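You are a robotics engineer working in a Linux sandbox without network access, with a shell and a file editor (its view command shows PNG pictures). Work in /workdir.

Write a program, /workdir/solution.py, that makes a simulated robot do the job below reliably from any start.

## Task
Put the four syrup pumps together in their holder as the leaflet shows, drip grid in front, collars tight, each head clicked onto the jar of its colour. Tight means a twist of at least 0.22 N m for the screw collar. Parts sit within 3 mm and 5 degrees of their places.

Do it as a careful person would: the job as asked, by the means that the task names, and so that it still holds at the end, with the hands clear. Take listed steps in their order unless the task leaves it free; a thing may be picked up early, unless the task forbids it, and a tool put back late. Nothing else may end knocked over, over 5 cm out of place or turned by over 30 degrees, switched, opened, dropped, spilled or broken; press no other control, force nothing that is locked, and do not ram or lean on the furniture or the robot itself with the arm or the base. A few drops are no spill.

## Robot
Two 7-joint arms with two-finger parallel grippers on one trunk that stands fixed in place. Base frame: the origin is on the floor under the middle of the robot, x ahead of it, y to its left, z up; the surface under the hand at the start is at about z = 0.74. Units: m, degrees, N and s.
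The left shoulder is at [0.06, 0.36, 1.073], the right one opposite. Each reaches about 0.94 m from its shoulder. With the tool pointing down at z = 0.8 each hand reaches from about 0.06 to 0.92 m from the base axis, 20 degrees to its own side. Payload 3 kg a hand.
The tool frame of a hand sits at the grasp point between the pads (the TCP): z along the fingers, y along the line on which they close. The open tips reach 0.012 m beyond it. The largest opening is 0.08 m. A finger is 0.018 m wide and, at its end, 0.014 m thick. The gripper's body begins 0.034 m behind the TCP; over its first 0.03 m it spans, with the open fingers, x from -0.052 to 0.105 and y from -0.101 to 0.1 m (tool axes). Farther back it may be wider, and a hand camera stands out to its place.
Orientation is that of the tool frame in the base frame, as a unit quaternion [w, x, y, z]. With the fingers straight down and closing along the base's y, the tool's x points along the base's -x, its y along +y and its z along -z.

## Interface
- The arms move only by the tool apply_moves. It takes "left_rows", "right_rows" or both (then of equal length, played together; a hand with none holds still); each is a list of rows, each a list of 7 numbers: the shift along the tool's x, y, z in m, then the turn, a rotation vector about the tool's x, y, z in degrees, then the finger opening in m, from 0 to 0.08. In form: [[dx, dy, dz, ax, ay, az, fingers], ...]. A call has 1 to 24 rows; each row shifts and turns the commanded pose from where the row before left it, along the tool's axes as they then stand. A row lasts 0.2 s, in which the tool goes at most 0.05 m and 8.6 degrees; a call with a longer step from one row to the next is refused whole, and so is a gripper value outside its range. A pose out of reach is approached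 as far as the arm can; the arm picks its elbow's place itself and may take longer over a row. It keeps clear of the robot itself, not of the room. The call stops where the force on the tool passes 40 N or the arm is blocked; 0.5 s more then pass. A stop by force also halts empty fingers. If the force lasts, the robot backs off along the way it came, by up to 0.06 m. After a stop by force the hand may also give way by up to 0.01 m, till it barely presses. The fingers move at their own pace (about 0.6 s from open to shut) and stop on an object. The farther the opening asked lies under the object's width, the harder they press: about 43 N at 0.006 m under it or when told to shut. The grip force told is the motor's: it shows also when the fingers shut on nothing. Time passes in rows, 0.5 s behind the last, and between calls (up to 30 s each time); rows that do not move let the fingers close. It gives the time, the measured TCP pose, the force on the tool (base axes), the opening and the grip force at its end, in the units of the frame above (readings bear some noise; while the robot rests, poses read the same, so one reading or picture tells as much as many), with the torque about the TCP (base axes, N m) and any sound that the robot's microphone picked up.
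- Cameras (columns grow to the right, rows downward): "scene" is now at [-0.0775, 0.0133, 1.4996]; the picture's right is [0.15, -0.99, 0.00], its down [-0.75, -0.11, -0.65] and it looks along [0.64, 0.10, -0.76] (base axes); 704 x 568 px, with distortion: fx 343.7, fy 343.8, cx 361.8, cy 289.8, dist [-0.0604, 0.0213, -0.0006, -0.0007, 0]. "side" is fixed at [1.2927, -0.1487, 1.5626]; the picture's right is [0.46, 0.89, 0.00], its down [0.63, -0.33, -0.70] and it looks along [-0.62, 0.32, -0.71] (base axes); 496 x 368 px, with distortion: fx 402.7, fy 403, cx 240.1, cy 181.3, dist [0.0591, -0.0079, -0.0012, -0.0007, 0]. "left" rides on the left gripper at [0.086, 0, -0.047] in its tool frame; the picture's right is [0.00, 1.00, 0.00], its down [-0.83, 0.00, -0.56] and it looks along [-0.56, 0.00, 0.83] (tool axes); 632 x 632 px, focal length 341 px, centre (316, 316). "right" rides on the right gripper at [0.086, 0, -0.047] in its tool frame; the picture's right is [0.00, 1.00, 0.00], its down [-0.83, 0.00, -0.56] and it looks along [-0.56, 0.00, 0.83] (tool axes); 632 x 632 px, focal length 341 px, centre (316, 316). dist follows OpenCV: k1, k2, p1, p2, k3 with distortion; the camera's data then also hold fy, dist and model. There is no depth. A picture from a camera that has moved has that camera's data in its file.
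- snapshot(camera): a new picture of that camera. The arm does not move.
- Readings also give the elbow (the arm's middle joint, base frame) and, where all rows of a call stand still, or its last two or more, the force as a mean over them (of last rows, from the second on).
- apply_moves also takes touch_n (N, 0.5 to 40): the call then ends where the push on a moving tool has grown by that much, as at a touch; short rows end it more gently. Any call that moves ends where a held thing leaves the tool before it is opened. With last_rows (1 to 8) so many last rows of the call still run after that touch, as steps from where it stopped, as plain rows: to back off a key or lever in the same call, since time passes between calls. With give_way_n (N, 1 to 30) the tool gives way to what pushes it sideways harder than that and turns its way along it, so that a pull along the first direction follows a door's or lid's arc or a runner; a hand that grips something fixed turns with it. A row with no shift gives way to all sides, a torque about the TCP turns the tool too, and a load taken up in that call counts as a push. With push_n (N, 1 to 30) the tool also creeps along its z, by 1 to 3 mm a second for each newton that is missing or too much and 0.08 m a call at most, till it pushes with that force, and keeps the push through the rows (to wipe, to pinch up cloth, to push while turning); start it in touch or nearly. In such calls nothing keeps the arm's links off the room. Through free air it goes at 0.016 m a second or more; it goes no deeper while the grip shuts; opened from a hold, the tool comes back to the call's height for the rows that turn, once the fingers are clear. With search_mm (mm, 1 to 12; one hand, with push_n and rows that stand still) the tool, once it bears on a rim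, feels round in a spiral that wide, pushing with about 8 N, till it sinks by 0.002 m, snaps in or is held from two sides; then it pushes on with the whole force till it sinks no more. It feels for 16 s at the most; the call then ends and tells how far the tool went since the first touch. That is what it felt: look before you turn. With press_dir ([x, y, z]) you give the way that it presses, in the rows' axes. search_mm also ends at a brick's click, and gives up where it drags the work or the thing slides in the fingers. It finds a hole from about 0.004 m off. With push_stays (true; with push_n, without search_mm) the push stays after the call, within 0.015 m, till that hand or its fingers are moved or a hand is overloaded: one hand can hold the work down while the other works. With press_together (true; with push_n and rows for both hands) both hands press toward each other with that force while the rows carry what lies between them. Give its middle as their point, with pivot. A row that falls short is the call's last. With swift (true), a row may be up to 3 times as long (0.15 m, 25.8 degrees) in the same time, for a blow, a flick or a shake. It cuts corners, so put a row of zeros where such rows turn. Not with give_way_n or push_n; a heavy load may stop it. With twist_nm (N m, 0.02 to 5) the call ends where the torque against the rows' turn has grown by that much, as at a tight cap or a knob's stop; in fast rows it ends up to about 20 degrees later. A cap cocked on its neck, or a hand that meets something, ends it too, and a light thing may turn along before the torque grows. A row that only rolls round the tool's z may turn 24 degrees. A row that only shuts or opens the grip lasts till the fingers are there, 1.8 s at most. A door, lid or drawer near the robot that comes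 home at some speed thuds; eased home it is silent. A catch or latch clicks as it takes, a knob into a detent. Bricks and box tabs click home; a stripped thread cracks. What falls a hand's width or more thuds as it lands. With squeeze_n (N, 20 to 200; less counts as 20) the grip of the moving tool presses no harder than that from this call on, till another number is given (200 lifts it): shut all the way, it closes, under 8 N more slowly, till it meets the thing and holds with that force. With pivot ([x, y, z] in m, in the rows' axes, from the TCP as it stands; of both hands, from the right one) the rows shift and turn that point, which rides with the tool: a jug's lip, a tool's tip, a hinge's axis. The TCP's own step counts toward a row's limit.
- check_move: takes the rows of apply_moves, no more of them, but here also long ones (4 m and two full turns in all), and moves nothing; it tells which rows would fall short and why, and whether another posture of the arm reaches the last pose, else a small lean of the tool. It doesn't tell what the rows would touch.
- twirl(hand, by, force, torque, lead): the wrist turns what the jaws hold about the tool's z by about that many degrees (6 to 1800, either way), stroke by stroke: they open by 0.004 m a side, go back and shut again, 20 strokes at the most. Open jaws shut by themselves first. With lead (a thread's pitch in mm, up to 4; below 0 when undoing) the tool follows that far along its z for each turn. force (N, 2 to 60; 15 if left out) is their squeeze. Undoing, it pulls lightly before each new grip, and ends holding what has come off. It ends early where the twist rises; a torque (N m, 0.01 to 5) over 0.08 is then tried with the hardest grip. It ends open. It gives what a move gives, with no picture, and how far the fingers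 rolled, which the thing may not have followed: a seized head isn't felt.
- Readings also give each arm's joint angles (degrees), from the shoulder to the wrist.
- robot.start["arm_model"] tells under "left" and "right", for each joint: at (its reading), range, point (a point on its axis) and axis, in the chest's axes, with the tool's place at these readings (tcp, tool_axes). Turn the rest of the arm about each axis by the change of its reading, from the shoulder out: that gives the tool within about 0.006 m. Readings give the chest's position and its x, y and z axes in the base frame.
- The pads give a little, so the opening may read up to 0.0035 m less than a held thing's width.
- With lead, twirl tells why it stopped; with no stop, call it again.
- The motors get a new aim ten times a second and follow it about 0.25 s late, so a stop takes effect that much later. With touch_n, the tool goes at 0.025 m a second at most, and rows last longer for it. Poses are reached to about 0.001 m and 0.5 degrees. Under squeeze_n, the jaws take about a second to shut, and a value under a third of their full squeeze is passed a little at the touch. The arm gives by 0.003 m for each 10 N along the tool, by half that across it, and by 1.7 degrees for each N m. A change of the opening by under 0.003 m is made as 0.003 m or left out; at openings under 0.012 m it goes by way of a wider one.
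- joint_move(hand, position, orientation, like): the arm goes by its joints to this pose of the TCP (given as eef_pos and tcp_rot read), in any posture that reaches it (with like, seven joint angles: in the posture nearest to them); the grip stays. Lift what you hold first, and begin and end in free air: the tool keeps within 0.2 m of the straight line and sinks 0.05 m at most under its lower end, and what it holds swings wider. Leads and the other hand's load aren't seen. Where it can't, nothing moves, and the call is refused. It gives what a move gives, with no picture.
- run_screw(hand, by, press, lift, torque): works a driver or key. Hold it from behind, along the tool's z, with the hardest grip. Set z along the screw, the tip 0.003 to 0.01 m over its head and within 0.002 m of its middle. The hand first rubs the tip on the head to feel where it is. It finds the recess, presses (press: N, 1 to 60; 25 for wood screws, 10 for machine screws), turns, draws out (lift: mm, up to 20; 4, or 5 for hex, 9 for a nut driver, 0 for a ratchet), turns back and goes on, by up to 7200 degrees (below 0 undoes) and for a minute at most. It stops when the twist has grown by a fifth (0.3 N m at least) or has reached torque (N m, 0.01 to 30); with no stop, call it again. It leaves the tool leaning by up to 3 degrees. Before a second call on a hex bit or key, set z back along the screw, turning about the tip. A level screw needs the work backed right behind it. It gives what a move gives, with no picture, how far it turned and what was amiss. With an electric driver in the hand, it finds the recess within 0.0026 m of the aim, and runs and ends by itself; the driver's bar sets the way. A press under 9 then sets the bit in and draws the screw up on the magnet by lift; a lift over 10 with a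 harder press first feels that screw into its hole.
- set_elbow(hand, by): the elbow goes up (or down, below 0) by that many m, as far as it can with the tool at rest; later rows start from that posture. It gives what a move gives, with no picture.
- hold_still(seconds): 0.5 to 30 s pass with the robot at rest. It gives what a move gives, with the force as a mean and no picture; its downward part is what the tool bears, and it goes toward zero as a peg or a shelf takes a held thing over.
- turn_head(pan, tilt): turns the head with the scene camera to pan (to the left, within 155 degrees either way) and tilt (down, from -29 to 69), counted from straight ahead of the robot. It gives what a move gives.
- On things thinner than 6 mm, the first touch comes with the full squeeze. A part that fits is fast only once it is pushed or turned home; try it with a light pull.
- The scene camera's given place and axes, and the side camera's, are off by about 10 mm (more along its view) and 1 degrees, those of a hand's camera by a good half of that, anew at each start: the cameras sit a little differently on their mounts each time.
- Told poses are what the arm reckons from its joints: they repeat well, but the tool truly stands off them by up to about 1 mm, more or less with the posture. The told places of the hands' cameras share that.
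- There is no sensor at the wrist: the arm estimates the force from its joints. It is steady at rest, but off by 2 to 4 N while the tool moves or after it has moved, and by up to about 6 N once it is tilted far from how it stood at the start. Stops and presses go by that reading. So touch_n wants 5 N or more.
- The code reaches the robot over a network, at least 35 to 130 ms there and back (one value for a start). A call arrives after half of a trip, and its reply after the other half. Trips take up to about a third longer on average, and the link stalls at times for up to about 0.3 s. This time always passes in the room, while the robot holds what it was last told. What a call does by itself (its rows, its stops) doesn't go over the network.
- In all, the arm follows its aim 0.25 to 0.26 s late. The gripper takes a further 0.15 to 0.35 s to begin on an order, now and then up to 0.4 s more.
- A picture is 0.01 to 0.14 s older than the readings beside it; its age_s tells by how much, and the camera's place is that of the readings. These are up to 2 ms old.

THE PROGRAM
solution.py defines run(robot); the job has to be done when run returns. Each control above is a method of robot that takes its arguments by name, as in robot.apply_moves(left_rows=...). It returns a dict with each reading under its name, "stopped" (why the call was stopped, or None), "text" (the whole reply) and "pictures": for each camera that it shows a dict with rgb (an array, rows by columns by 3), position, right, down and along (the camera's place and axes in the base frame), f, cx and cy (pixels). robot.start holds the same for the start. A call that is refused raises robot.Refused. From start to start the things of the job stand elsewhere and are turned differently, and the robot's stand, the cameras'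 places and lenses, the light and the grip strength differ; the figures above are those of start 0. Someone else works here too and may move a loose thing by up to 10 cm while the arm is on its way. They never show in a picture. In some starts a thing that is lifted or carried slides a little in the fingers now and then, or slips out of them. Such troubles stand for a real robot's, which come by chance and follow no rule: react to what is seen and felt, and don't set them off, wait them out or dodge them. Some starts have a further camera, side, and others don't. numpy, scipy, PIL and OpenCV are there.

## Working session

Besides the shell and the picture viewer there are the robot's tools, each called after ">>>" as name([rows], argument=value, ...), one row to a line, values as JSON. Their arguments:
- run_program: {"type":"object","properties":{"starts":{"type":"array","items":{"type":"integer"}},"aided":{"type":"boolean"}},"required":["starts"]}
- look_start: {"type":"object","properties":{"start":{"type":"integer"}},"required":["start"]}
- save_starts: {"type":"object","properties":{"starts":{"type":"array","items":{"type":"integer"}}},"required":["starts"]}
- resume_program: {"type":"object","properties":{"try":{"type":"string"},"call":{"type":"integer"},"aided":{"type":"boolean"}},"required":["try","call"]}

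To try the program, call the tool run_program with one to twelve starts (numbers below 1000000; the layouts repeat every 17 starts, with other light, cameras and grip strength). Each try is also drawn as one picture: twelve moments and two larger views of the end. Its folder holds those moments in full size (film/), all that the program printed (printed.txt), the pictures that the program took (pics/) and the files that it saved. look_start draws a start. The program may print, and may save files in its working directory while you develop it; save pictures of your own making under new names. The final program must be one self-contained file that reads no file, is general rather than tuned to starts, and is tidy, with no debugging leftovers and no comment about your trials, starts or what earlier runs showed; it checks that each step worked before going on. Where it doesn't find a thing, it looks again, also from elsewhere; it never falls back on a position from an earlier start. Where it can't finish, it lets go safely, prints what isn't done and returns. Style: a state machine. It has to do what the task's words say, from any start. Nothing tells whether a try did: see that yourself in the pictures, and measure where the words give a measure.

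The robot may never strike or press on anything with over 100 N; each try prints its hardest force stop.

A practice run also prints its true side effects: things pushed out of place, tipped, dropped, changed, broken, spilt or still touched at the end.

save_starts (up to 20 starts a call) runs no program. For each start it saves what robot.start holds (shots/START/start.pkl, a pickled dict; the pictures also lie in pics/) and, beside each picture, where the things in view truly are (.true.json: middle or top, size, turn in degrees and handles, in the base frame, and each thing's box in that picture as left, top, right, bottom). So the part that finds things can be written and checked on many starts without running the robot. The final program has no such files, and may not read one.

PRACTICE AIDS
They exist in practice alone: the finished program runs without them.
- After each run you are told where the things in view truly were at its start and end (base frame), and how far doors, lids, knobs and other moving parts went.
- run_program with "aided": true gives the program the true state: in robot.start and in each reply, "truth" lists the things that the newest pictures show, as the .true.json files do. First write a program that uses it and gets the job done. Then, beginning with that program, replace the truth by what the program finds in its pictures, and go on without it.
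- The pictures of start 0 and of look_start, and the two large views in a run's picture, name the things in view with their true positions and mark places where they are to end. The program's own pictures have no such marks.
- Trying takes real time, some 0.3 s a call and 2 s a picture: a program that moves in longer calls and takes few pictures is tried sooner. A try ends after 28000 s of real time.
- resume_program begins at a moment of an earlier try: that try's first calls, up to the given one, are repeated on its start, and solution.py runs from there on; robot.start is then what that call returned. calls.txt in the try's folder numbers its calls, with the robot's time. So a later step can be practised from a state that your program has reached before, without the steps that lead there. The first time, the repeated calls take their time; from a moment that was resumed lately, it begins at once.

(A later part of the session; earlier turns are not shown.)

```bash
cd /workdir; cat src/e_plan.py
```

```text
# ---------------------------------------------------------------- arms and clearance

TIGHT, CLEAR = 0.002, 0.012  # the least gaps at work and on the way
LINK_RADIUS = 0.07
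LOOK_Z = 0.89  # an empty hand travels and looks from here or higher, above every loose thing


class Arm:
    """The kinematics of one arm, for many poses at once."""

    def __init__(self, model, chest):
        self.at, self.limits = np.radians(model["at"]), np.radians(model["range"]).T
        self.limits[0, 3] = math.radians(29)  # a straighter elbow follows badly
        self.axes, self.points = unit(model["axis"]) @ chest[:3, :3].T, apply(chest, model["point"])
        self.tool = chest @ make_pose(model["tcp"], Rotation.from_matrix(np.transpose(model["tool_axes"])).as_matrix())

    def forward(self, joints):
        """The tool's places and axes, and the joints' places and axes."""
        rotation, origin, points, axes = np.tile(np.eye(3), (len(joints), 1, 1)), np.zeros(3), [], []
        for point, axis, change in zip(self.points, self.axes, (joints - self.at).T[..., None, None]):
            points.append(origin + rotation @ point)
            axes.append(rotation @ axis)
            cross = np.cross(np.eye(3), axis)
            rotation = rotation @ (np.eye(3) + np.sin(change) * cross + (1 - np.cos(change)) * (cross @ cross))
            origin = points[-1] - rotation @ point
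        return origin + rotation @ self.tool[:3, 3], rotation @ self.tool[:3, :3], np.stack(points, 1), np.stack(axes, 1)

    def might_reach(self, pose):
        return np.linalg.norm(pose[:3, 3] - 0.21 * pose[:3, 2] - self.points[0]) < 0.81

    def within_reach(self, pose, height):
        """A pose lifted to at least a height, and drawn in as far as that puts it out of reach."""
        lifted = shift(z=max(0, height - pose[2, 3])) @ pose
        before, after = (apply(tool, -0.21 * Z) - self.points[0] for tool in (pose, lifted))
        excess = np.linalg.norm(after) - max(0.77, np.linalg.norm(before))
        return shift(*-1.5 * max(0, excess) * unit(after * (1, 1, 0))) @ lifted

    def solve(self, poses):
        """For each pose: the joint angles with the elbow up, how strained they are (infinite out
        of reach), and the middles of balls that cover forearm and wrist."""
        goal, aim = poses[:, :3, 3], poses[:, :3, :3]
        flange = goal - 0.21 * aim[..., 2]
        joints = np.tile(np.radians([0, 15, 0, 100, 0, 60, 0]), (len(poses), 1))
        joints[:, 0] = self.axes[0, 2] * np.arctan2(*(flange - self.points[0]).T[1::-1])
        joints[:, 6] = np.sign(self.axes[6] @ self.tool[:3, 2]) * spin(self.forward(joints)[1].swapaxes(1, 2) @ aim)
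        for _ in range(16):
            place, rotation, points, axes = self.forward(joints)
            error = np.c_[goal - place, 0.15 * np.cross(rotation, aim, axis=1).sum(2)]
            rates = np.concatenate([np.cross(axes, place[:, None] - points), 0.3 * axes], axis=2)
            pull = joints * (0, 0, -0.3, 0, -0.1, 0, 0)
            rest = error[..., None] - rates.swapaxes(1, 2) @ pull[..., None]
            step = pull + (rates @ np.linalg.solve(rates.swapaxes(1, 2) @ rates + 1e-4 * np.eye(6), rest))[..., 0]
            joints += step / np.maximum(1, abs(step).max(1, keepdims=True) / 0.4)
        middle = self.limits[:, 6].mean()
        joints[:, 6] = (joints[:, 6] - middle + math.pi) % (2 * math.pi) - math.pi + middle
        margin = np.degrees(np.minimum(joints - self.limits[0], self.limits[1] - joints))
        strain = ((np.maximum(0, 1 - margin / 25) ** 2).sum(1) + np.maximum(0, 1 - abs(joints[:, 5]) / 0.45) ** 2
                  + 0.4 * (joints[:, [2, 4]] ** 2).sum(1))
        strain[(margin.min(1) < 4) | (np.linalg.norm(error, axis=1) > 0.003)] = np.inf
        wrist, forearm, side = points[:, 5], points[:, 3] - points[:, 5], 0.06 * axes[:, 5]
        balls = [flange, *(wrist + share * forearm for share in (0, 0.25, 0.5, 0.75, 1)),
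                 *(wrist + share * forearm + sign * side for share in (0, 0.25) for sign in (-1, 1))]
        return joints, strain, np.stack(balls, 1)


def spin(rotations):
    """The part of rotations that is a turn about z, in radians."""
    return np.arctan2(rotations[..., 1, 0] - rotations[..., 0, 1], rotations[..., 0, 0] + rotations[..., 1, 1])


class Room:
    """The things that a hand, its arm and its load must keep clear of."""

    def __init__(self, things):
        self.cloud = np.vstack([apply(thing.pose, thing.shape.cloud) for thing in things if thing.pose is not None])
        self.tree = KDTree(self.cloud)
        self.rows = np.ascontiguousarray(self.cloud.T, np.float32)

    def gap(self, pose, boxes):
        """How far boxes that ride on a pose stay from the things, up to CLEAR."""
        low, high = np.array(boxes, np.float32).swapaxes(0, 1)[..., None]
        pose = pose.astype(np.float32)
        local = pose[:3, :3].T @ (self.rows - pose[:3, 3:])
        local = local[:, ((local > low.min(0) - CLEAR) & (local < high.max(0) + CLEAR)).all(0)]
        outside = np.maximum(low - local, local - high)
        return (np.linalg.norm(np.maximum(outside, 0), axis=1) + np.minimum(outside.max(1), 0)).min(initial=CLEAR)

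    def fits_arm(self, balls):
        return (balls[..., 2].min() > TABLE_Z + LINK_RADIUS + CLEAR
                and np.isinf(self.tree.query(balls, distance_upper_bound=LINK_RADIUS + CLEAR)[0]).all())


def height_of(pose, boxes):
    """How far boxes that ride on a pose stay above the table."""
    return pose[2, 3] + (np.array(boxes) * pose[2, :3]).min(1).sum(1).min() - TABLE_Z


def distance_over_table(a, b):
    return float(np.linalg.norm(a[:2, 3] - b[:2, 3]))


def raised(tool, by):
    """A tool pose higher up, such that the fingers slide off what stands between them."""
    up = Z - tool[2, 1] * tool[:3, 1]
    return shift(*(by * up / up[2])) @ tool


def hover(tool):
    return shift(z=max(LOOK_Z - tool[2, 3], 0.07) - 0.03) @ raised(tool, 0.03)


def arc(a, b, long_way):
    """Poses from a to b, turning about the vertical the short or the long way round."""
    yaw = math.degrees(spin(b[:3, :3] @ a[:3, :3].T))
    yaw -= long_way * math.copysign(360, yaw)
    shares = np.linspace(0, 1, 2 + int(max(distance(a, b) / 0.02, max(abs(yaw), angle(a, b)) / 6)))
    poses = blend(a, make_pose(b[:3, 3], (turn(Z, -yaw) @ b)[:3, :3]), shares)
    poses[:, :3, :3] = Rotation.from_rotvec(np.outer(shares * math.radians(yaw), Z)).as_matrix() @ poses[:, :3, :3]
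    return poses


# ---------------------------------------------------------------- grasps and seats

SYMMETRY = {"grid": 180, "jar": 90, "body": 15, "collar": 15, "head": 360}  # turns about z that change nothing
SEAT_Z = {"grid": FLOOR, "jar": FLOOR, "body": 0.093, "collar": 0.101, "head": 0.140}  # a collar's on the thread's start
AIM_RISE = {"grid": 0.045, "jar": 0.045, "body": 0.108, "collar": 0.068, "head": 0.030}  # where a part is still clear
GRID_DROP = 0.0175  # the holder's block keeps the fingers from going lower


@dataclass(eq=False)
class Grasp:
    pose: np.ndarray  # the tool's, in the frame of the held thing
    width: float
    cost: float
    fitting: bool = True  # whether it can bring the part into its seat
    slack: float = 0.014  # how much wider the fingers open
    swing: np.ndarray = None  # how the thing turns as the fingers shut on it askew

    @property
    def opening(self):
        return self.width + self.slack


def body_grasps(step):
    """Across stem, chamber or tube, or lengthwise on the rim of the flange."""
    sites = ((0.051, 0.0114, 0.0, (0, 0.003)), (0.055, 0.0114, 0.5, (0, 0.003)), (-0.001, 0.022, 0.0, (0.002, 0.004, 0.007)),
             (-0.009, 0.022, 0.2, (0.002, 0.004, 0.007)), (-0.04, 0.008, 1.5, (0.004, 0.007)))
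    for (along, width, cost, backs), pitch in itertools.product(sites, range(-150, 151, step)):
        for back in backs:
            pose = downward((0, 0, along), 0, pitch) @ shift(z=-back)
            yield Grasp(pose, width, cost + 120 * back, along > 0 and abs(pitch) < 91)
    for side in (90, -90):
        yield Grasp(shift(0.024, 0, 0.0165) @ turn(Y, -90) @ turn(Z, side), 0.003, 1.2, False)


def top_grasps(kind):
    """From above, with the fingertips of a leaning hand as deep as a straight one's."""
    tip, width, most = {"grid": (0.013, 0.050, 20), "jar": (0.068, 0.056, 50), "collar": (0.012, 0.044, 40),
                        "head": (0.005, 0.032, 50)}[kind]
    for pitch, slack in itertools.product(range(-most, most + 1, 10), (0.014, 0.008)):
        height = tip + 0.012 * math.cos(math.radians(pitch)) + 0.009 * math.sin(math.radians(abs(pitch)))
        cost = abs(pitch) / 30 + 100 * (0.014 - slack)
        if kind == "grid":
            for aside, roll in itertools.product(np.arange(-0.12, 0.13, 0.03), range(-10, 11, 5)):
                pose = turn(Z, 90) @ shift(aside, 0, height - 0.0003 * abs(roll)) @ turn(X, roll)
                yield Grasp(pose @ downward((0, 0, 0), 0, pitch), width, cost + 25 * abs(aside) + abs(roll) / 6, slack=slack)
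        else:
            for yaw in (0, -25, 25) if kind == "head" else (0,):
                yield Grasp(downward((0, 0, height), yaw, pitch), width, cost + abs(yaw) / 60, slack=slack)


@functools.cache
def grasps(name, fine):
    """The ways to hold a part that keep the rest of the hand off it.  The fine ones are for a
    pump body that lies in a tight place."""
    thing = Thing(name, np.eye(4))
    own, step = Room([thing]), 5 if fine else min(SYMMETRY[thing.kind], 180)

    def clear(pose, opening):
        return own.gap(pose, HAND_BOXES) > 0.003 and own.gap(pose, finger_boxes(opening)) > 0.0005

    found = [replace(grasp, pose=turn(Z, yaw) @ grasp.pose)
             for grasp in (body_grasps(step) if thing.kind == "body" else top_grasps(thing.kind))
             if clear(grasp.pose, grasp.width + 0.005) for yaw in range(0, 360, step)]
    if not fine:
        return found
    lying = [grasp for grasp in found if grasp.pose[0, 2] < -0.55 and abs(grasp.pose[0, 1]) < 0.2]
    askew = []
    for grasp, skew in itertools.product(lying, (-30, -20, -10, 10, 20, 30)):
        along = shift(z=grasp.pose[2, 3])
        swing = along @ turn(X, skew) @ inverse(along)
        askew.append(Grasp(grasp.pose, grasp.width, grasp.cost + abs(skew) / 20, False, 0.014 + abs(skew) / 2500, swing))
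    return lying + [grasp for grasp in askew if clear(grasp.swing @ grasp.pose, grasp.opening - 0.004)]


def squared(thing, pose):
    """The same pose, but a round thing rolled about its axis so that its y lies level."""
    return pose @ turn(Z, heading(pose[2, :3])) if SYMMETRY[thing.kind] < 90 and lean(pose) > 20 else pose


def corner_first(target, grasp):
    """A jar's poses into its pocket: it dips one corner in, finds the pocket's corner with it,
    and straightens up there."""
    stiff = target[:3, :3] @ np.rint(grasp.pose[:3, 1])
    soft = np.cross(stiff, Z)
    corner = make_pose(target[:3, 3] + JAR_HALF * (soft + stiff))
    steps = ((-4, -4, 8, 10), (-4, -4, -4.2, 10), (2.5, -2, -4.2, 10), (2.5, 2.5, -4.2, 10), (3, 2.5, -4.2, 7),
             (3.6, 2.5, -4.2, 4), (4.2, 2.5, -4.2, 0), (4.2, 2, -7, 0), (0, 0, -12, 0))  # mm from the rim's corner, lean
    return [shift(*((a * soft + b * stiff + up * Z) / 1000 + (BLOCK_TOP - FLOOR) * Z)) @ corner
            @ turn(np.cross(Z, soft + stiff), tilt) @ inverse(corner) @ target for a, b, up, tilt in steps]


# ---------------------------------------------------------------- planning

@dataclass(eq=False)
class Move:
    """A hand's work on a thing.  Its poses begin with the one at the thing and end with those
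    from which the hand comes down.  A move that sets the thing down has a target."""
    hand: str
    poses: list
    opening: float
    cost: float = 0.0
    thing: Thing = None
    grasp: Grasp = None
    target: np.ndarray = None
    seat: str = None  # a flavour or "tray"; None if the thing is put on the table

    @property
    def aim(self):
        """The tool's pose just above the target."""
        return shift(z=AIM_RISE[self.thing.kind] if self.seat else 0.025) @ self.target @ self.grasp.pose


def boxes_of(thing):
    return [(solid.low, solid.high) for solid in thing.shape.solids]


class Planner:
    """Finds moves among the things as they stand now; one of them is the thing to work on."""

    def __init__(self, arms, things, table, thing=None, failed=()):
        self.arms, self.table, self.thing, self.failed = arms, table, thing, failed
        self.room = Room([other for other in things if other is not thing])
        self.whole = Room(things)

    def rank(self, moves, most):
        """The best of the moves that the arms reach and have room for."""
        able = []
        for hand, arm in self.arms.items():
            own = [move for move in moves if move.hand == hand and arm.might_reach(move.poses[0])
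                   and height_of(move.poses[0], HAND_BOXES + finger_boxes(move.opening)) >= TIGHT]
            if own:
                _, strain, balls = arm.solve(np.array([pose for move in own for pose in move.poses]))
                ends = np.cumsum([len(move.poses) for move in own])[:-1]
                for move, strains, links in zip(own, np.split(strain, ends), np.split(balls, ends)):
                    tool = move.poses[0]
                    cost = move.cost + strains.max() + 1.5 * (1 + tool[2, 2]) + 3 * abs(tool[2, 1])
                    cost += sum(1.5 for other in self.failed if other.hand == hand
                                and distance(other.poses[0], tool) < 0.012 and angle(other.poses[0], tool) < 25)
                    able.append((cost, move, links))
        found = []
        for cost, move, links in sorted(able, key=lambda entry: entry[0]):
            if len(found) >= most and cost > found[most - 1].cost or math.isinf(cost):
                break
            boxes = HAND_BOXES + finger_boxes(move.opening)
            gap = min(CLEAR, height_of(move.poses[0], HAND_BOXES))
            for pose in move.poses:
                gap = min(gap, self.room.gap(pose, boxes)) if gap >= TIGHT else gap
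            if gap >= TIGHT and self.room.fits_arm(links):
                bisect.insort(found, replace(move, cost=cost + 0.005 / gap - 0.005 / CLEAR), key=cost_of)
        return found[:most]

    def holds(self, pose, fitting, fine=False):
        """The moves that take the thing where it has this pose."""
        pose, moves = squared(self.thing, pose), []
        for grasp in grasps(self.thing.name, fine):
            held = pose if grasp.swing is None else pose @ grasp.swing
            tool = held @ grasp.pose
            if tool[2, 2] < -0.4 and abs(tool[2, 1]) < 0.4 and (grasp.fitting or not fitting):
                poses = [tool, raised(tool, 0.03), hover(tool)]
                moves += [Move(hand, poses, grasp.opening, grasp.cost, self.thing, grasp) for hand in HANDS]
        return [move for move in self.rank(moves, 600) if move.grasp.swing is None
                or self.room.gap(pose @ move.grasp.swing, boxes_of(self.thing)) > TIGHT]

    def placings(self, holds, targets):
        """The moves that bring the held thing to one of the targets, pairs of seat and pose."""
        kind, moves = self.thing.kind, []
        turns = np.array([turn(Z, yaw) for yaw in range(0, 360, SYMMETRY[kind])])
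        for hold, (seat, pose) in itertools.product(holds, targets):
            tools = shift(z=GRID_DROP * (seat == "tray")) @ pose @ turns @ hold.grasp.pose
            for k in np.flatnonzero((tools[:, 2, 2] < 0.1) & (abs(tools[:, 2, 1]) < 0.2)):
                turning = abs(spin(tools[k, :3, :3] @ hold.poses[0][:3, :3].T))
                move = replace(hold, target=pose @ turns[k], seat=seat, opening=hold.grasp.width + 0.01,
                               cost=hold.cost + 0.1 * turning + 0.5 * distance(tools[k], hold.poses[0]))
                move.poses = [tools[k], move.aim]
                if seat and kind == "jar":
                    move.poses.append(corner_first(move.target, move.grasp)[3] @ move.grasp.pose)
                moves.append(move)
        return self.rank(moves, 4)

    def way(self, hand, start, end, opening, grasp=None):
        """Legs that lead up, across and down from one tool pose to another, as low as is safe.
        With a grasp, the hand carries the thing."""
        boxes, arm = HAND_BOXES + finger_boxes(opening), self.arms[hand]
        room = self.room if grasp else self.whole
        riders = [(np.eye(4), boxes)] + ([(inverse(grasp.pose), boxes_of(self.thing))] if grasp else [])
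        lowest = max(min(start[2, 3], end[2, 3]), 0 if grasp else LOOK_Z)
        for height in np.arange(lowest, 1.2, 0.025):
            a, b = (arm.within_reach(pose, height) for pose in (start, end))
            for long_way in (False, True):
                legs = [arc(start, a, False), arc(a, b, long_way), arc(b, end, False)]
                joints, strain, balls = arm.solve(np.vstack(legs))
                if np.isinf(strain[2:]).any() or abs(np.diff(joints, axis=0)).max() > 0.6:
                    continue
                across = [pose for pose in (*legs[0], *legs[2]) if min(distance_over_table(pose, start),
                                                                        distance_over_table(pose, end)) > 0.002]
                if (room.fits_arm(balls[2:]) and all(room.gap(pose, boxes) > TIGHT for pose in (*legs[0][2:], *legs[2]))
                        and all(min(room.gap(pose @ at, parts), height_of(pose @ at, parts)) >= CLEAR
                                for pose in (*legs[1], *across) for at, parts in riders)):
                    return legs
                break
        return None

    def transfers(self, holds, targets):
        """Pairs of a move that takes the thing and one that sets it down, with a way between."""
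        for first in range(0, len(holds), 12):
            for placing in self.placings(holds[first:first + 12], targets):
                hold = next(hold for hold in holds if hold.grasp is placing.grasp and hold.hand == placing.hand)
                if self.way(hold.hand, hold.poses[1], placing.aim, placing.opening, hold.grasp):
                    yield hold, placing

    def direct(self, pose, seats):
        """Transfers that bring the thing from a pose to one of the seats."""
        return self.transfers(self.holds(pose, True), seats)

    def patches(self, goal):
        """Free places on the table, the handiest on the way to a goal first.  Each is given as
        the targets that lay the thing down there."""
        thing, tree = self.thing, KDTree(self.room.cloud[:, :2])
        spots = np.array(list(itertools.product(np.arange(0.3, 0.9, 0.02), np.arange(-0.6, 0.6, 0.02))))
        edge = np.array([cv2.pointPolygonTest(self.table, tuple(spot), True) for spot in spots])
        rest = (LYING if thing.kind == "body" else np.eye(4)) @ shift(*-thing.shape.middle * (1, 1, 0))
        ways = [turn(Z, yaw) @ rest for yaw in range(0, 360 if thing.kind == "body" else SYMMETRY[thing.kind], 30)]
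        outlines = np.array([apply(way, thing.shape.cloud[::len(thing.shape.cloud) // 25])[:, :2] for way in ways])
        free = np.minimum(tree.query(spots[:, None, None] + outlines, distance_upper_bound=0.1)[0].min(2),
                          edge[:, None] - thing.shape.radius)
        cost = (np.linalg.norm(spots - thing.middle[:2], axis=1) + np.linalg.norm(spots - goal[:2], axis=1)
                + 6 * np.maximum(0, 0.08 - free.mean(1)) + 2 * np.maximum(0, abs(spots[:, 0] - 0.55) - 0.1))
        cost[free.max(1) < 0.03] = np.inf
        while np.isfinite(cost.min()):
            best = cost.argmin()
            cost[np.linalg.norm(spots - spots[best], axis=1) < 0.1] = np.inf
            yield [(None, shift(*spots[best], TABLE_Z) @ way) for way, room in zip(ways, free[best]) if room >= 0.03]

    def relays(self, holds, seats):
        """Transfers to a free place from which the thing can be brought to one of the seats."""
        goal = np.mean([pose[:3, 3] for _, pose in seats], axis=0)
        for targets in itertools.islice(self.patches(goal), 8 * bool(holds)):
            for hold, placing in itertools.islice(self.transfers(holds, targets), 3):
                if next(self.direct(placing.target, seats), None):
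                    yield hold, placing

    def presses(self, pose, drag=np.zeros(3)):
        """The moves that set the fingertips on top of the grid or a head, and may drag it."""
        moves, (top, opening) = [], (GRID_TOP, 0.04) if self.thing.kind == "grid" else (HEAD_TOP, 0.0)
        for hand, yaw, pitch in itertools.product(HANDS, (0, 180), range(-30, 31, 10)):
            tool = pose @ downward((0, 0, top), yaw, pitch) @ shift(z=-0.012) @ shift(0.009 * np.sign(pitch))
            tool = shift(z=pose[2, 3] + top - TABLE_Z - height_of(tool, finger_boxes(opening))) @ tool
            poses = [tool, shift(*drag) @ tool, raised(tool, 0.03), hover(tool)]
            moves.append(Move(hand, poses, opening, abs(pitch) / 15, self.thing))
        return self.rank(moves, 1)

    def twists(self, pose):
        """The moves that take a collar on its jar and leave room to turn it either way."""
        moves = []
        for hand, side, askew in itertools.product(HANDS, (90, -90), (0, -15, 15)):
            tool = pose @ downward((0, 0, COLLAR_TOP + 0.005), side + askew)
            poses = [tool, *(tool @ turn(Z, by) for by in (-65, -35, 35, 65)), raised(tool, 0.03), hover(tool)]
            moves.append(Move(hand, poses, 0.058, abs(askew) / 10, self.thing))
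        return self.rank(moves, 1)

    def slides(self, seats):
        """Presses that drag the grid to where it can be taken, each with the cost of that."""
        pose, found = self.thing.pose, []
        least = min(0.004, self.room.gap(pose, boxes_of(self.thing)))
        for across, along in itertools.product(np.arange(-0.04, 0.041, 0.01), (0, -0.05, 0.05)):
            drag = pose[:3, :3] @ (across, along, 0)
            if drag.any() and all(self.room.gap(shift(*share * drag) @ pose, boxes_of(self.thing)) >= least - 0.001
                                  for share in (0.5, 1)):
                onward = next(self.direct(shift(*drag) @ pose, seats), None)
                if onward:
                    found += [replace(move, cost=move.cost + onward[1].cost + 20 * np.linalg.norm(drag))
                              for move in self.presses(pose, drag)]
        return sorted(found, key=cost_of)


def cost_of(move):
    return move.cost
```

```bash
cd /workdir; cat src/f_rig.py
```

```text
# ---------------------------------------------------------------- the robot

MOST_ROWS = 24
EMPTY, LOADED, SLOW = (0.045, 8.0), (0.03, 6.0), (0.01, 3.0)  # how far a row goes and turns
GIVE = 0.00025  # how far the arm yields to a newton
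OVERHEAD_Z = 1.10
SURVEY = ((0.46, 0.48, 1.08, 0, -15), (0.46, 0.17, 1.08, 0, -15), (0.68, 0.15, 1.08, 0, -10), (0.68, 0.48, 1.08, 0, -10),
          (0.74, 0.40, 1.08, -80, 0), (0.76, 0.33, 1.08, -170, 0), (0.72, 0.17, 1.06, -120, -5), (0.58, 0.17, 1.06, -60, 0),
          (0.55, 0.30, 1.08, 30, 0))  # the left hand's place, yaw and pitch; the right hand mirrors them
PARK = (0.58, 0.56, 1.13, 0, 0)


class Trouble(Exception):
    """A step did not work."""


def mirrored(hand, x, y, z, yaw, pitch):
    side = 1 if hand == "left" else -1
    return downward((x, side * y, z), side * yaw, pitch)


def paced(poses, step, degrees):
    """Runs of row poses along a way.  Each fits into one call and begins and ends gently."""
    marks = np.cumsum([0] + [max(distance(a, b) / step, angle(a, b) / degrees, 1e-6) for a, b in itertools.pairwise(poses)])
    runs = math.ceil(marks[-1] / (MOST_ROWS - 2))
    rows = np.arange(math.ceil(marks[-1] / runs + 1.5))
    speeds = np.minimum(1, np.minimum((rows + 1) / 2, (len(rows) - rows) / 3))
    for run in range(runs):
        places = np.interp((run + np.cumsum(speeds) / speeds.sum()) * marks[-1] / runs, marks, range(len(poses)))
        firsts = np.minimum(places.astype(int), len(poses) - 2)
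        yield [blend(poses[first], poses[first + 1], [place - first])[0] for place, first in zip(places, firsts)]


class Rig:
    """The two hands and their cameras.  Rows are steps from the commanded pose, so that is kept."""

    def __init__(self, robot):
        self.robot, self.readings, self.mounts = robot, robot.start, {}
        self.commanded = {hand: self.pose(hand) for hand in HANDS}
        self.fingers = {hand: self.opening(hand) for hand in HANDS}

    def pose(self, hand):
        rotation = Rotation.from_quat(np.roll(self.readings[f"{hand}_tcp_rot"], -1))
        return make_pose(self.readings[f"{hand}_eef_pos"], rotation.as_matrix())

    def opening(self, hand):
        return float(np.clip(self.readings[f"{hand}_opening"], 0, 0.08))

    def told(self, words):
        return words in self.readings["text"]

    def call(self, control, **arguments):
        try:
            self.readings = getattr(self.robot, control)(**arguments)
        except self.robot.Refused as refusal:
            raise Trouble(f"{control} was refused: {refusal}") from refusal

    def sync(self, hand):
        self.commanded[hand] = self.pose(hand)

    def play(self, runs, **options):
        """One call that leads each hand through its poses.  Tells whether a touch ended it."""
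        rows, count = {}, max(map(len, runs.values()))
        for hand, poses in runs.items():
            poses = [self.commanded[hand], *poses, *[poses[-1]] * (count - len(poses))]
            steps = [inverse(a) @ b for a, b in itertools.pairwise(poses)]
            rows[f"{hand}_rows"] = [[*step[:3, 3].tolist(), *Rotation.from_matrix(step[:3, :3]).as_rotvec(True).tolist(),
                                     float(self.fingers[hand])] for step in steps]
        self.call("apply_moves", **rows, **options)
        stopped = self.readings["stopped"]
        for hand, poses in runs.items():
            self.commanded[hand] = self.pose(hand) if stopped else poses[-1]
        if stopped and not ("touch_n" in options and "the force on the tool" in stopped):
            raise Trouble(f"the hand was stopped: {stopped}")
        return bool(stopped)

    def follow(self, hand, poses, pace):
        """Leads a hand along a way through free air."""
        if distance(self.commanded[hand], self.pose(hand)) > 0.0015 or angle(self.commanded[hand], self.pose(hand)) > 0.7:
            self.sync(hand)
        for run in paced([self.commanded[hand], *poses], *pace):
            self.play({hand: run})
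        if distance(self.pose(hand), poses[-1]) > 0.008 or angle(self.pose(hand), poses[-1]) > 4:
            raise Trouble(f"the {hand} hand fell short")

    def push(self, hand, poses, step, **options):
        """Leads a hand through poses in short rows.  Tells whether a touch ended that."""
        rows = []
        for a, b in itertools.pairwise([self.commanded[hand], *poses]):
            count = math.ceil(max(distance(a, b) / step, angle(a, b) / 2, 1))
            rows += list(blend(a, b, np.arange(1, count + 1) / count))
        return any(self.play({hand: rows[first:first + MOST_ROWS]}, **options) for first in range(0, len(rows), MOST_ROWS))

    def grip(self, hand, opening):
        self.fingers[hand] = min(opening, 0.08)
        self.play({hand: [self.commanded[hand]]})

    def press(self, hand, force):
        """Presses straight down, then takes the load off the arm.  Tells whether something clicked."""
        down = (-self.pose(hand)[2, :3]).tolist()
        self.call("apply_moves", **{f"{hand}_rows": [[0] * 6 + [float(self.fingers[hand])]] * 6}, push_n=force, press_dir=down)
        clicked = self.told("snap")
        self.sync(hand)
        self.play({hand: [shift(z=GIVE * max(0, self.readings[f"{hand}_force"][2])) @ self.commanded[hand]] * 2})
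        self.sync(hand)
        return clicked

    def joints(self, hand):
        return np.radians(self.readings[f"{hand}_joint angles"])

    def raise_elbow(self, hand, by):
        self.call("set_elbow", hand=hand, by=float(by))
        self.sync(hand)

    def take_posture(self, hand, joints):
        """Brings an arm into another posture for the same pose of its hand."""
        with contextlib.suppress(Trouble):
            self.call("joint_move", hand=hand, position=self.readings[f"{hand}_eef_pos"],
                      orientation=self.readings[f"{hand}_tcp_rot"], like=np.degrees(joints).tolist())
        self.sync(hand)

    def twirl(self, hand, degrees, lead, torque):
        """Turns a collar.  Tells how far the fingers rolled and whether the torque was reached."""
        self.call("twirl", hand=hand, by=degrees, force=15, torque=torque, lead=lead)
        self.sync(hand)
        self.fingers[hand] = self.opening(hand)
        return abs(self.readings["fingers rolled"]), self.told("rose to the torque")

    def look(self, *hands):
        self.call("hold_still", seconds=0.5)
        return [View(self.robot.snapshot(camera=hand)["pictures"][hand], hand, self.pose(hand), self.opening(hand), self.mounts)
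                for hand in hands]

    def move_both(self, goals):
        ways = [list(paced([self.commanded[hand], goals[hand]], *EMPTY)) for hand in HANDS]
        for runs in itertools.zip_longest(*ways):
            self.play({hand: run for hand, run in zip(HANDS, runs) if run})

    def survey(self, offset):
        """Views of the whole table from overhead; the offset moves them back and outward."""
        self.fingers, views = dict.fromkeys(HANDS, 0.08), []
        self.move_both({hand: shift(z=max(0, OVERHEAD_Z - self.pose(hand)[2, 3])) @ self.pose(hand) for hand in HANDS})
        for x, y, *rest in SURVEY:
            for hand in HANDS:
                self.sync(hand)
            self.move_both({hand: mirrored(hand, x - offset, y + offset, *rest) for hand in HANDS})
            views += self.look(*HANDS)
        return views
```

```bash
cd /workdir; sed -n 1,260p src/g_job.py
```

```text
# ---------------------------------------------------------------- the job

STEPS = ("grid", "jar", "body", "collar", "head")  # the leaflet's order
BASES = {"body": "jar", "collar": "body", "head": "collar"}  # what a part is lined up with
NAMES = (*FIXTURES, *(f"{colour} jar" for colour in FLAVOURS), "grid", *(f"{colour} head" for colour in FLAVOURS),
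         *["collar"] * 4, *["body"] * 4)  # in the order in which they are looked for
AREA = (0.2, -0.8), (1.08, 0.8)
FINE_SPANS = (0.003, 0.002, 0.001)
THREAD = 0.006  # how far a collar screws down
TORQUE, LEAST_TORQUE = 0.35, 0.28  # N m; a little of it is lost as the fingers open
MOST_SURVEYS, MOST_MOVES = 12, 70


class State(enum.Enum):
    SURVEY, CHOOSE, PICK, CARRY, AIM, FIT, RELEASE, SLIDE, SETTLE, TIGHTEN, CLICK, RECOVER, FINISH, END = range(14)


class Job:
    """The state machine.  Each state has the method of its name, which gives the next state or
    raises Trouble."""

    def __init__(self, robot):
        self.rig = Rig(robot)
        chest = make_pose(robot.start["chest position"], np.transpose(robot.start["chest axes"]))
        self.arms = {hand: Arm(robot.start["arm_model"][hand], chest) for hand in HANDS}
        self.things = [Thing(name) for name in NAMES]
        self.holder, self.table = self.things[0], None
        self.seats = {}  # the seat of each part that is in it
        self.fast = set()  # the parts that have settled, are tight or have clicked
        self.move = self.placing = None  # what a hand works on, and where it is to set that down
        self.loaded = self.calibrated = self.inspected = False
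        self.failed, self.surveys, self.moves, self.slides, self.misses = [], 0, 0, 0, 0

    def run(self):
        state = State.SURVEY
        while state is not State.END:
            try:
                state = getattr(self, state.name.lower())()
            except Trouble as trouble:
                print(f"{state.name.lower()}: {trouble}")
                state = {State.RECOVER: State.SURVEY, State.FINISH: State.END}.get(state, State.RECOVER)
        undone = self.undone()
        print("Not done: " + ", ".join(undone) if undone else "The four pumps stand finished in their holder.")

    # ------------------------------------------------------------ what is known

    def known(self, but=None):
        return [thing for thing in self.things if thing.pose is not None and thing is not but]

    def loose(self, kind):
        return [thing for thing in self.things if thing.kind == kind and thing not in self.seats]

    def seated(self, kind, seat):
        return next((thing for thing, own in self.seats.items() if thing.kind == kind and own == seat), None)

    def unfastened(self):
        return [thing for thing in self.seats if thing.kind in ("grid", "collar", "head") and thing not in self.fast]

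    def undone(self):
        return ([f"{thing.name} not fitted" for kind in STEPS for thing in self.loose(kind)]
                + [f"{thing.name} not fast" for thing in self.unfastened()])

    def seat_pose(self, kind, seat):
        pose = self.holder.pose @ (shift(TRAY_MIDDLE, 0, FLOOR) if kind == "grid" else shift(0, POCKETS[seat], SEAT_Z[kind]))
        base = self.seated(BASES.get(kind), seat)
        return shift(*(base.pose - pose)[:2, 3]) @ pose if base else pose

    def free_seats(self, thing):
        seats = {"grid": ["tray"], "body": FLAVOURS, "collar": FLAVOURS}.get(thing.kind, thing.name.split()[:1])
        return [(seat, self.seat_pose(thing.kind, seat)) for seat in seats if not self.seated(thing.kind, seat)]

    def planner(self, thing=None):
        return Planner(self.arms, self.known(), self.table, thing, self.failed)

    def in_the_way(self, thing, kind):
        """Whether a part for a later step lies on the holder or on a part of this step, or is a
        pump body that has to be laid out anew and may be harder to get at behind the jars."""
        lowered = Thing(thing.name, shift(z=-0.004) @ thing.pose)
        return (any(other.pose is not None and overlap(lowered, other) > 0 for other in (self.holder, *self.loose(kind)))
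                or thing.kind == "body" and not self.planner(thing).holds(thing.pose, True))

    # ------------------------------------------------------------ looking

    def locate(self, views):
        """Checks the last part of each seat and finds all loose things afresh."""
        for thing in {seat: thing for thing, seat in self.seats.items()}.values():
            if not self.sits(thing, views):
                print(f"The {thing.name} is not in its seat.")
                del self.seats[thing]
                self.fast.discard(thing)
        for thing in self.things[1:]:
            thing.pose = thing.pose if thing in self.seats else None
        volume = None
        for name in dict.fromkeys(NAMES):
            lost = [thing for thing in self.things if thing.name == name and thing.pose is None]
            if lost:
                if volume is None or name == "body":
                    volume = Volume(views, *AREA, self.known())
                    self.table = volume.table_outline() if self.table is None else self.table
                    volume.keep_within(self.table)
                for thing, fit in zip(lost, find(volume, name, len(lost), views, self.known())):
                    thing.pose = fit.pose
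                    volume.take(thing)
                    for seat, pose in self.free_seats(thing) if thing.kind in STEPS and self.holder.pose is not None else ():
                        if distance(pose, fit.pose) < 0.006 and lean(fit.pose) < 6:
                            self.seats[thing] = seat

    def sits(self, thing, views):
        """Whether the views agree that a part is at its seat.  Notes where exactly it is, and
        that it is not fast if it stands too high."""
        free = (0.002, 0.002, 0, 0, 0, 1) if thing.kind == "grid" and thing in self.fast else (0.003, 0.003, 0.003, 3, 3, 3)
        fit = fit_outline(thing, thing.pose, views, self.known(thing), free, (0.008, 0.005, *FINE_SPANS))
        off = inverse(self.seat_pose(thing.kind, self.seats[thing])) @ fit.pose
        if fit.count < 25:
            return True
        if fit.quality < 0.3 or np.linalg.norm(off[:2, 3]) > (0.012 if thing.kind == "grid" else 0.005):
            return False
        thing.pose = shift(*(fit.pose - thing.pose)[:2, 3]) @ thing.pose
        if thing.kind in ("jar", "body"):
            return off[2, 3] < 0.005 and lean(off) < 7
        if off[2, 3] + THREAD * (thing.kind == "collar") > 0.0025:
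            self.fast.discard(thing)
        return True

    def sight(self, thing, view):
        """Takes up a loose thing's pose from a view close by."""
        fit = fit_outline(thing, thing.pose, [view], self.known(thing), np.array(freedom(thing, thing.pose)) / 3)
        if fit.quality < 0.35:
            raise Trouble(f"the {thing.name} is no longer where it was")
        thing.pose = fit.pose

    def watch(self, view, but):
        """Makes sure that the loose things near a hand are still in their places."""
        for thing in self.known(but):
            if thing not in self.seats and thing.kind not in FIXTURES and distance_over_table(thing.pose, view.tool) < 0.2:
                fit = fit_outline(thing, thing.pose, [view], self.known(thing), np.zeros(6), (0.003,))
                if fit.count > 30 and fit.quality < 0.1:
                    raise Trouble(f"a {thing.name} nearby has moved")

    def check_grip(self):
        if not -0.004 < self.rig.opening(self.move.hand) - self.move.grasp.width < 0.004:
            raise Trouble(f"the fingers do not hold the {self.move.thing.name}")

    def check_load(self):
        """Takes up how the part now sits between the fingers, and gives the view that shows it."""
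        move, thing = self.move, self.move.thing
        self.check_grip()
        view, = self.rig.look(move.hand)
        spin_of = 3 if thing.kind == "head" else 0.5
        near, far = [fit_outline(thing, view.tool @ inverse(move.grasp.pose), [view], self.known(thing),
                                 (slide, 0.0003, slide, spin_of, swing, spin_of), spans, view.tool)
                     for slide, swing, spans in ((0.001, 2, FINE_SPANS), (0.004, 6, (0.012, 0.008, 0.005, *FINE_SPANS)))]
        fit = far if far.quality > near.quality + 0.08 else near
        if fit.quality < 0.3:
            raise Trouble(f"the {thing.name} is not seen between the fingers")
        move.grasp = self.placing.grasp = replace(move.grasp, pose=inverse(fit.pose) @ view.tool)
        thing.pose = fit.pose
        return view

    # ------------------------------------------------------------ moving

    def travel(self, hand, end, opening):
        legs = self.planner().way(hand, self.rig.pose(hand), end, opening)
        if legs is None:
            raise Trouble(f"the {hand} hand has no free way")
        self.rig.fingers[hand] = opening
        self.follow(hand, legs, EMPTY)

    def follow(self, hand, legs, pace):
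        for leg in legs:
            if distance(leg[0], leg[-1]) > 0.001 or angle(leg[0], leg[-1]) > 0.5:
                self.rig.follow(hand, leg[1:], pace)
                planned, actual = self.arms[hand].forward(np.array([self.posture(hand), self.rig.joints(hand)]))[2][:, 3, 2]
                if planned - actual > 0.012 and leg is not legs[0]:
                    self.rig.raise_elbow(hand, planned - actual)

    def park(self, hand):
        place = mirrored(hand, *PARK)
        if distance(self.rig.pose(hand), place) > 0.01:
            self.travel(hand, place, self.rig.fingers[hand])
            if self.drift(hand) > 20:
                self.rig.take_posture(hand, self.posture(hand))

    def posture(self, hand):
        return self.arms[hand].solve(self.rig.pose(hand)[None])[0][0]

    def drift(self, hand):
        """How far an arm's shoulder has wandered from the posture that the planner reckons with."""
        return math.degrees(abs(self.posture(hand) - self.rig.joints(hand))[:3].max())

    def go_over(self):
        """Brings the hand over the thing of its move, with the other hand out of the way."""
        self.inspected = False
        self.park(next(hand for hand in HANDS if hand != self.move.hand))
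        if self.drift(self.move.hand) > 50:
            self.park(self.move.hand)
        self.travel(self.move.hand, self.move.poses[-1], self.move.opening)

    def close_in(self):
        """Comes down to just above a loose thing, looking on the way.  Tells whether the move
        still suits it."""
        move, thing = self.move, self.move.thing
        planned = thing.pose
        self.go_over()
        for last in (False, True):
            before, (view,) = thing.pose, self.rig.look(move.hand)
            self.sight(thing, view)
            self.watch(view, thing)
            if np.linalg.norm(apply(thing.pose - planned, thing.shape.corners), axis=1).max() > 0.004:
                return False
            move.poses = [thing.pose @ inverse(before) @ pose for pose in move.poses]
            if not last:
                self.descend(move.poses[-2])
        return True

    def descend(self, pose):
        """Lowers the open hand by feel."""
        hand = self.move.hand
        self.rig.sync(hand)
        if self.rig.push(hand, [pose], 0.004, touch_n=8) and distance(self.rig.pose(hand), pose) > 0.003:
            raise Trouble("the fingers met something")

    def lower(self, depth, touch, step=0.002):
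        """Lowers the held part to so far under its target, or till it touches.  Gives how far it
        then is above the target."""
        hand, tool = self.move.hand, self.placing.target @ self.move.grasp.pose
        self.rig.sync(hand)
        level = shift(z=max(-depth, self.rig.pose(hand)[2, 3] - tool[2, 3] - step)) @ tool
        self.rig.push(hand, [level, shift(z=-depth) @ tool], step, touch_n=touch)
        return self.rig.pose(hand)[2, 3] - tool[2, 3]

    def withdraw(self):
        """Lifts the open hand off a thing, to where it can look at it."""
        hand = self.move.hand
        self.rig.sync(hand)
        tool = self.rig.pose(hand)
        self.rig.follow(hand, [raised(tool, 0.03), self.arms[hand].within_reach(raised(tool, 0.03), hover(tool)[2, 3])], SLOW)

    def touch_top(self, depth):
        """Sets the fingertips on the thing.  Gives how much higher than expected that happens."""
        hand, tool = self.move.hand, self.move.poses[0]
        self.descend(shift(z=0.012) @ tool)
        self.rig.push(hand, [shift(z=-depth) @ tool], 0.001, touch_n=6)
        return self.rig.pose(hand)[2, 3] - tool[2, 3]

    def drag(self, shifts):
        """Presses the fingertips on the thing under them and moves them through level shifts."""
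        hand = self.move.hand
        pressed = shift(z=-0.003) @ self.rig.pose(hand)
        self.rig.push(hand, [pressed, *(shift(*by) @ pressed for by in shifts)], 0.0015)

    # ------------------------------------------------------------ the states

    def survey(self):
        self.surveys += 1
        if self.surveys > MOST_SURVEYS:
            return State.FINISH
        if self.holder.pose is not None:
```

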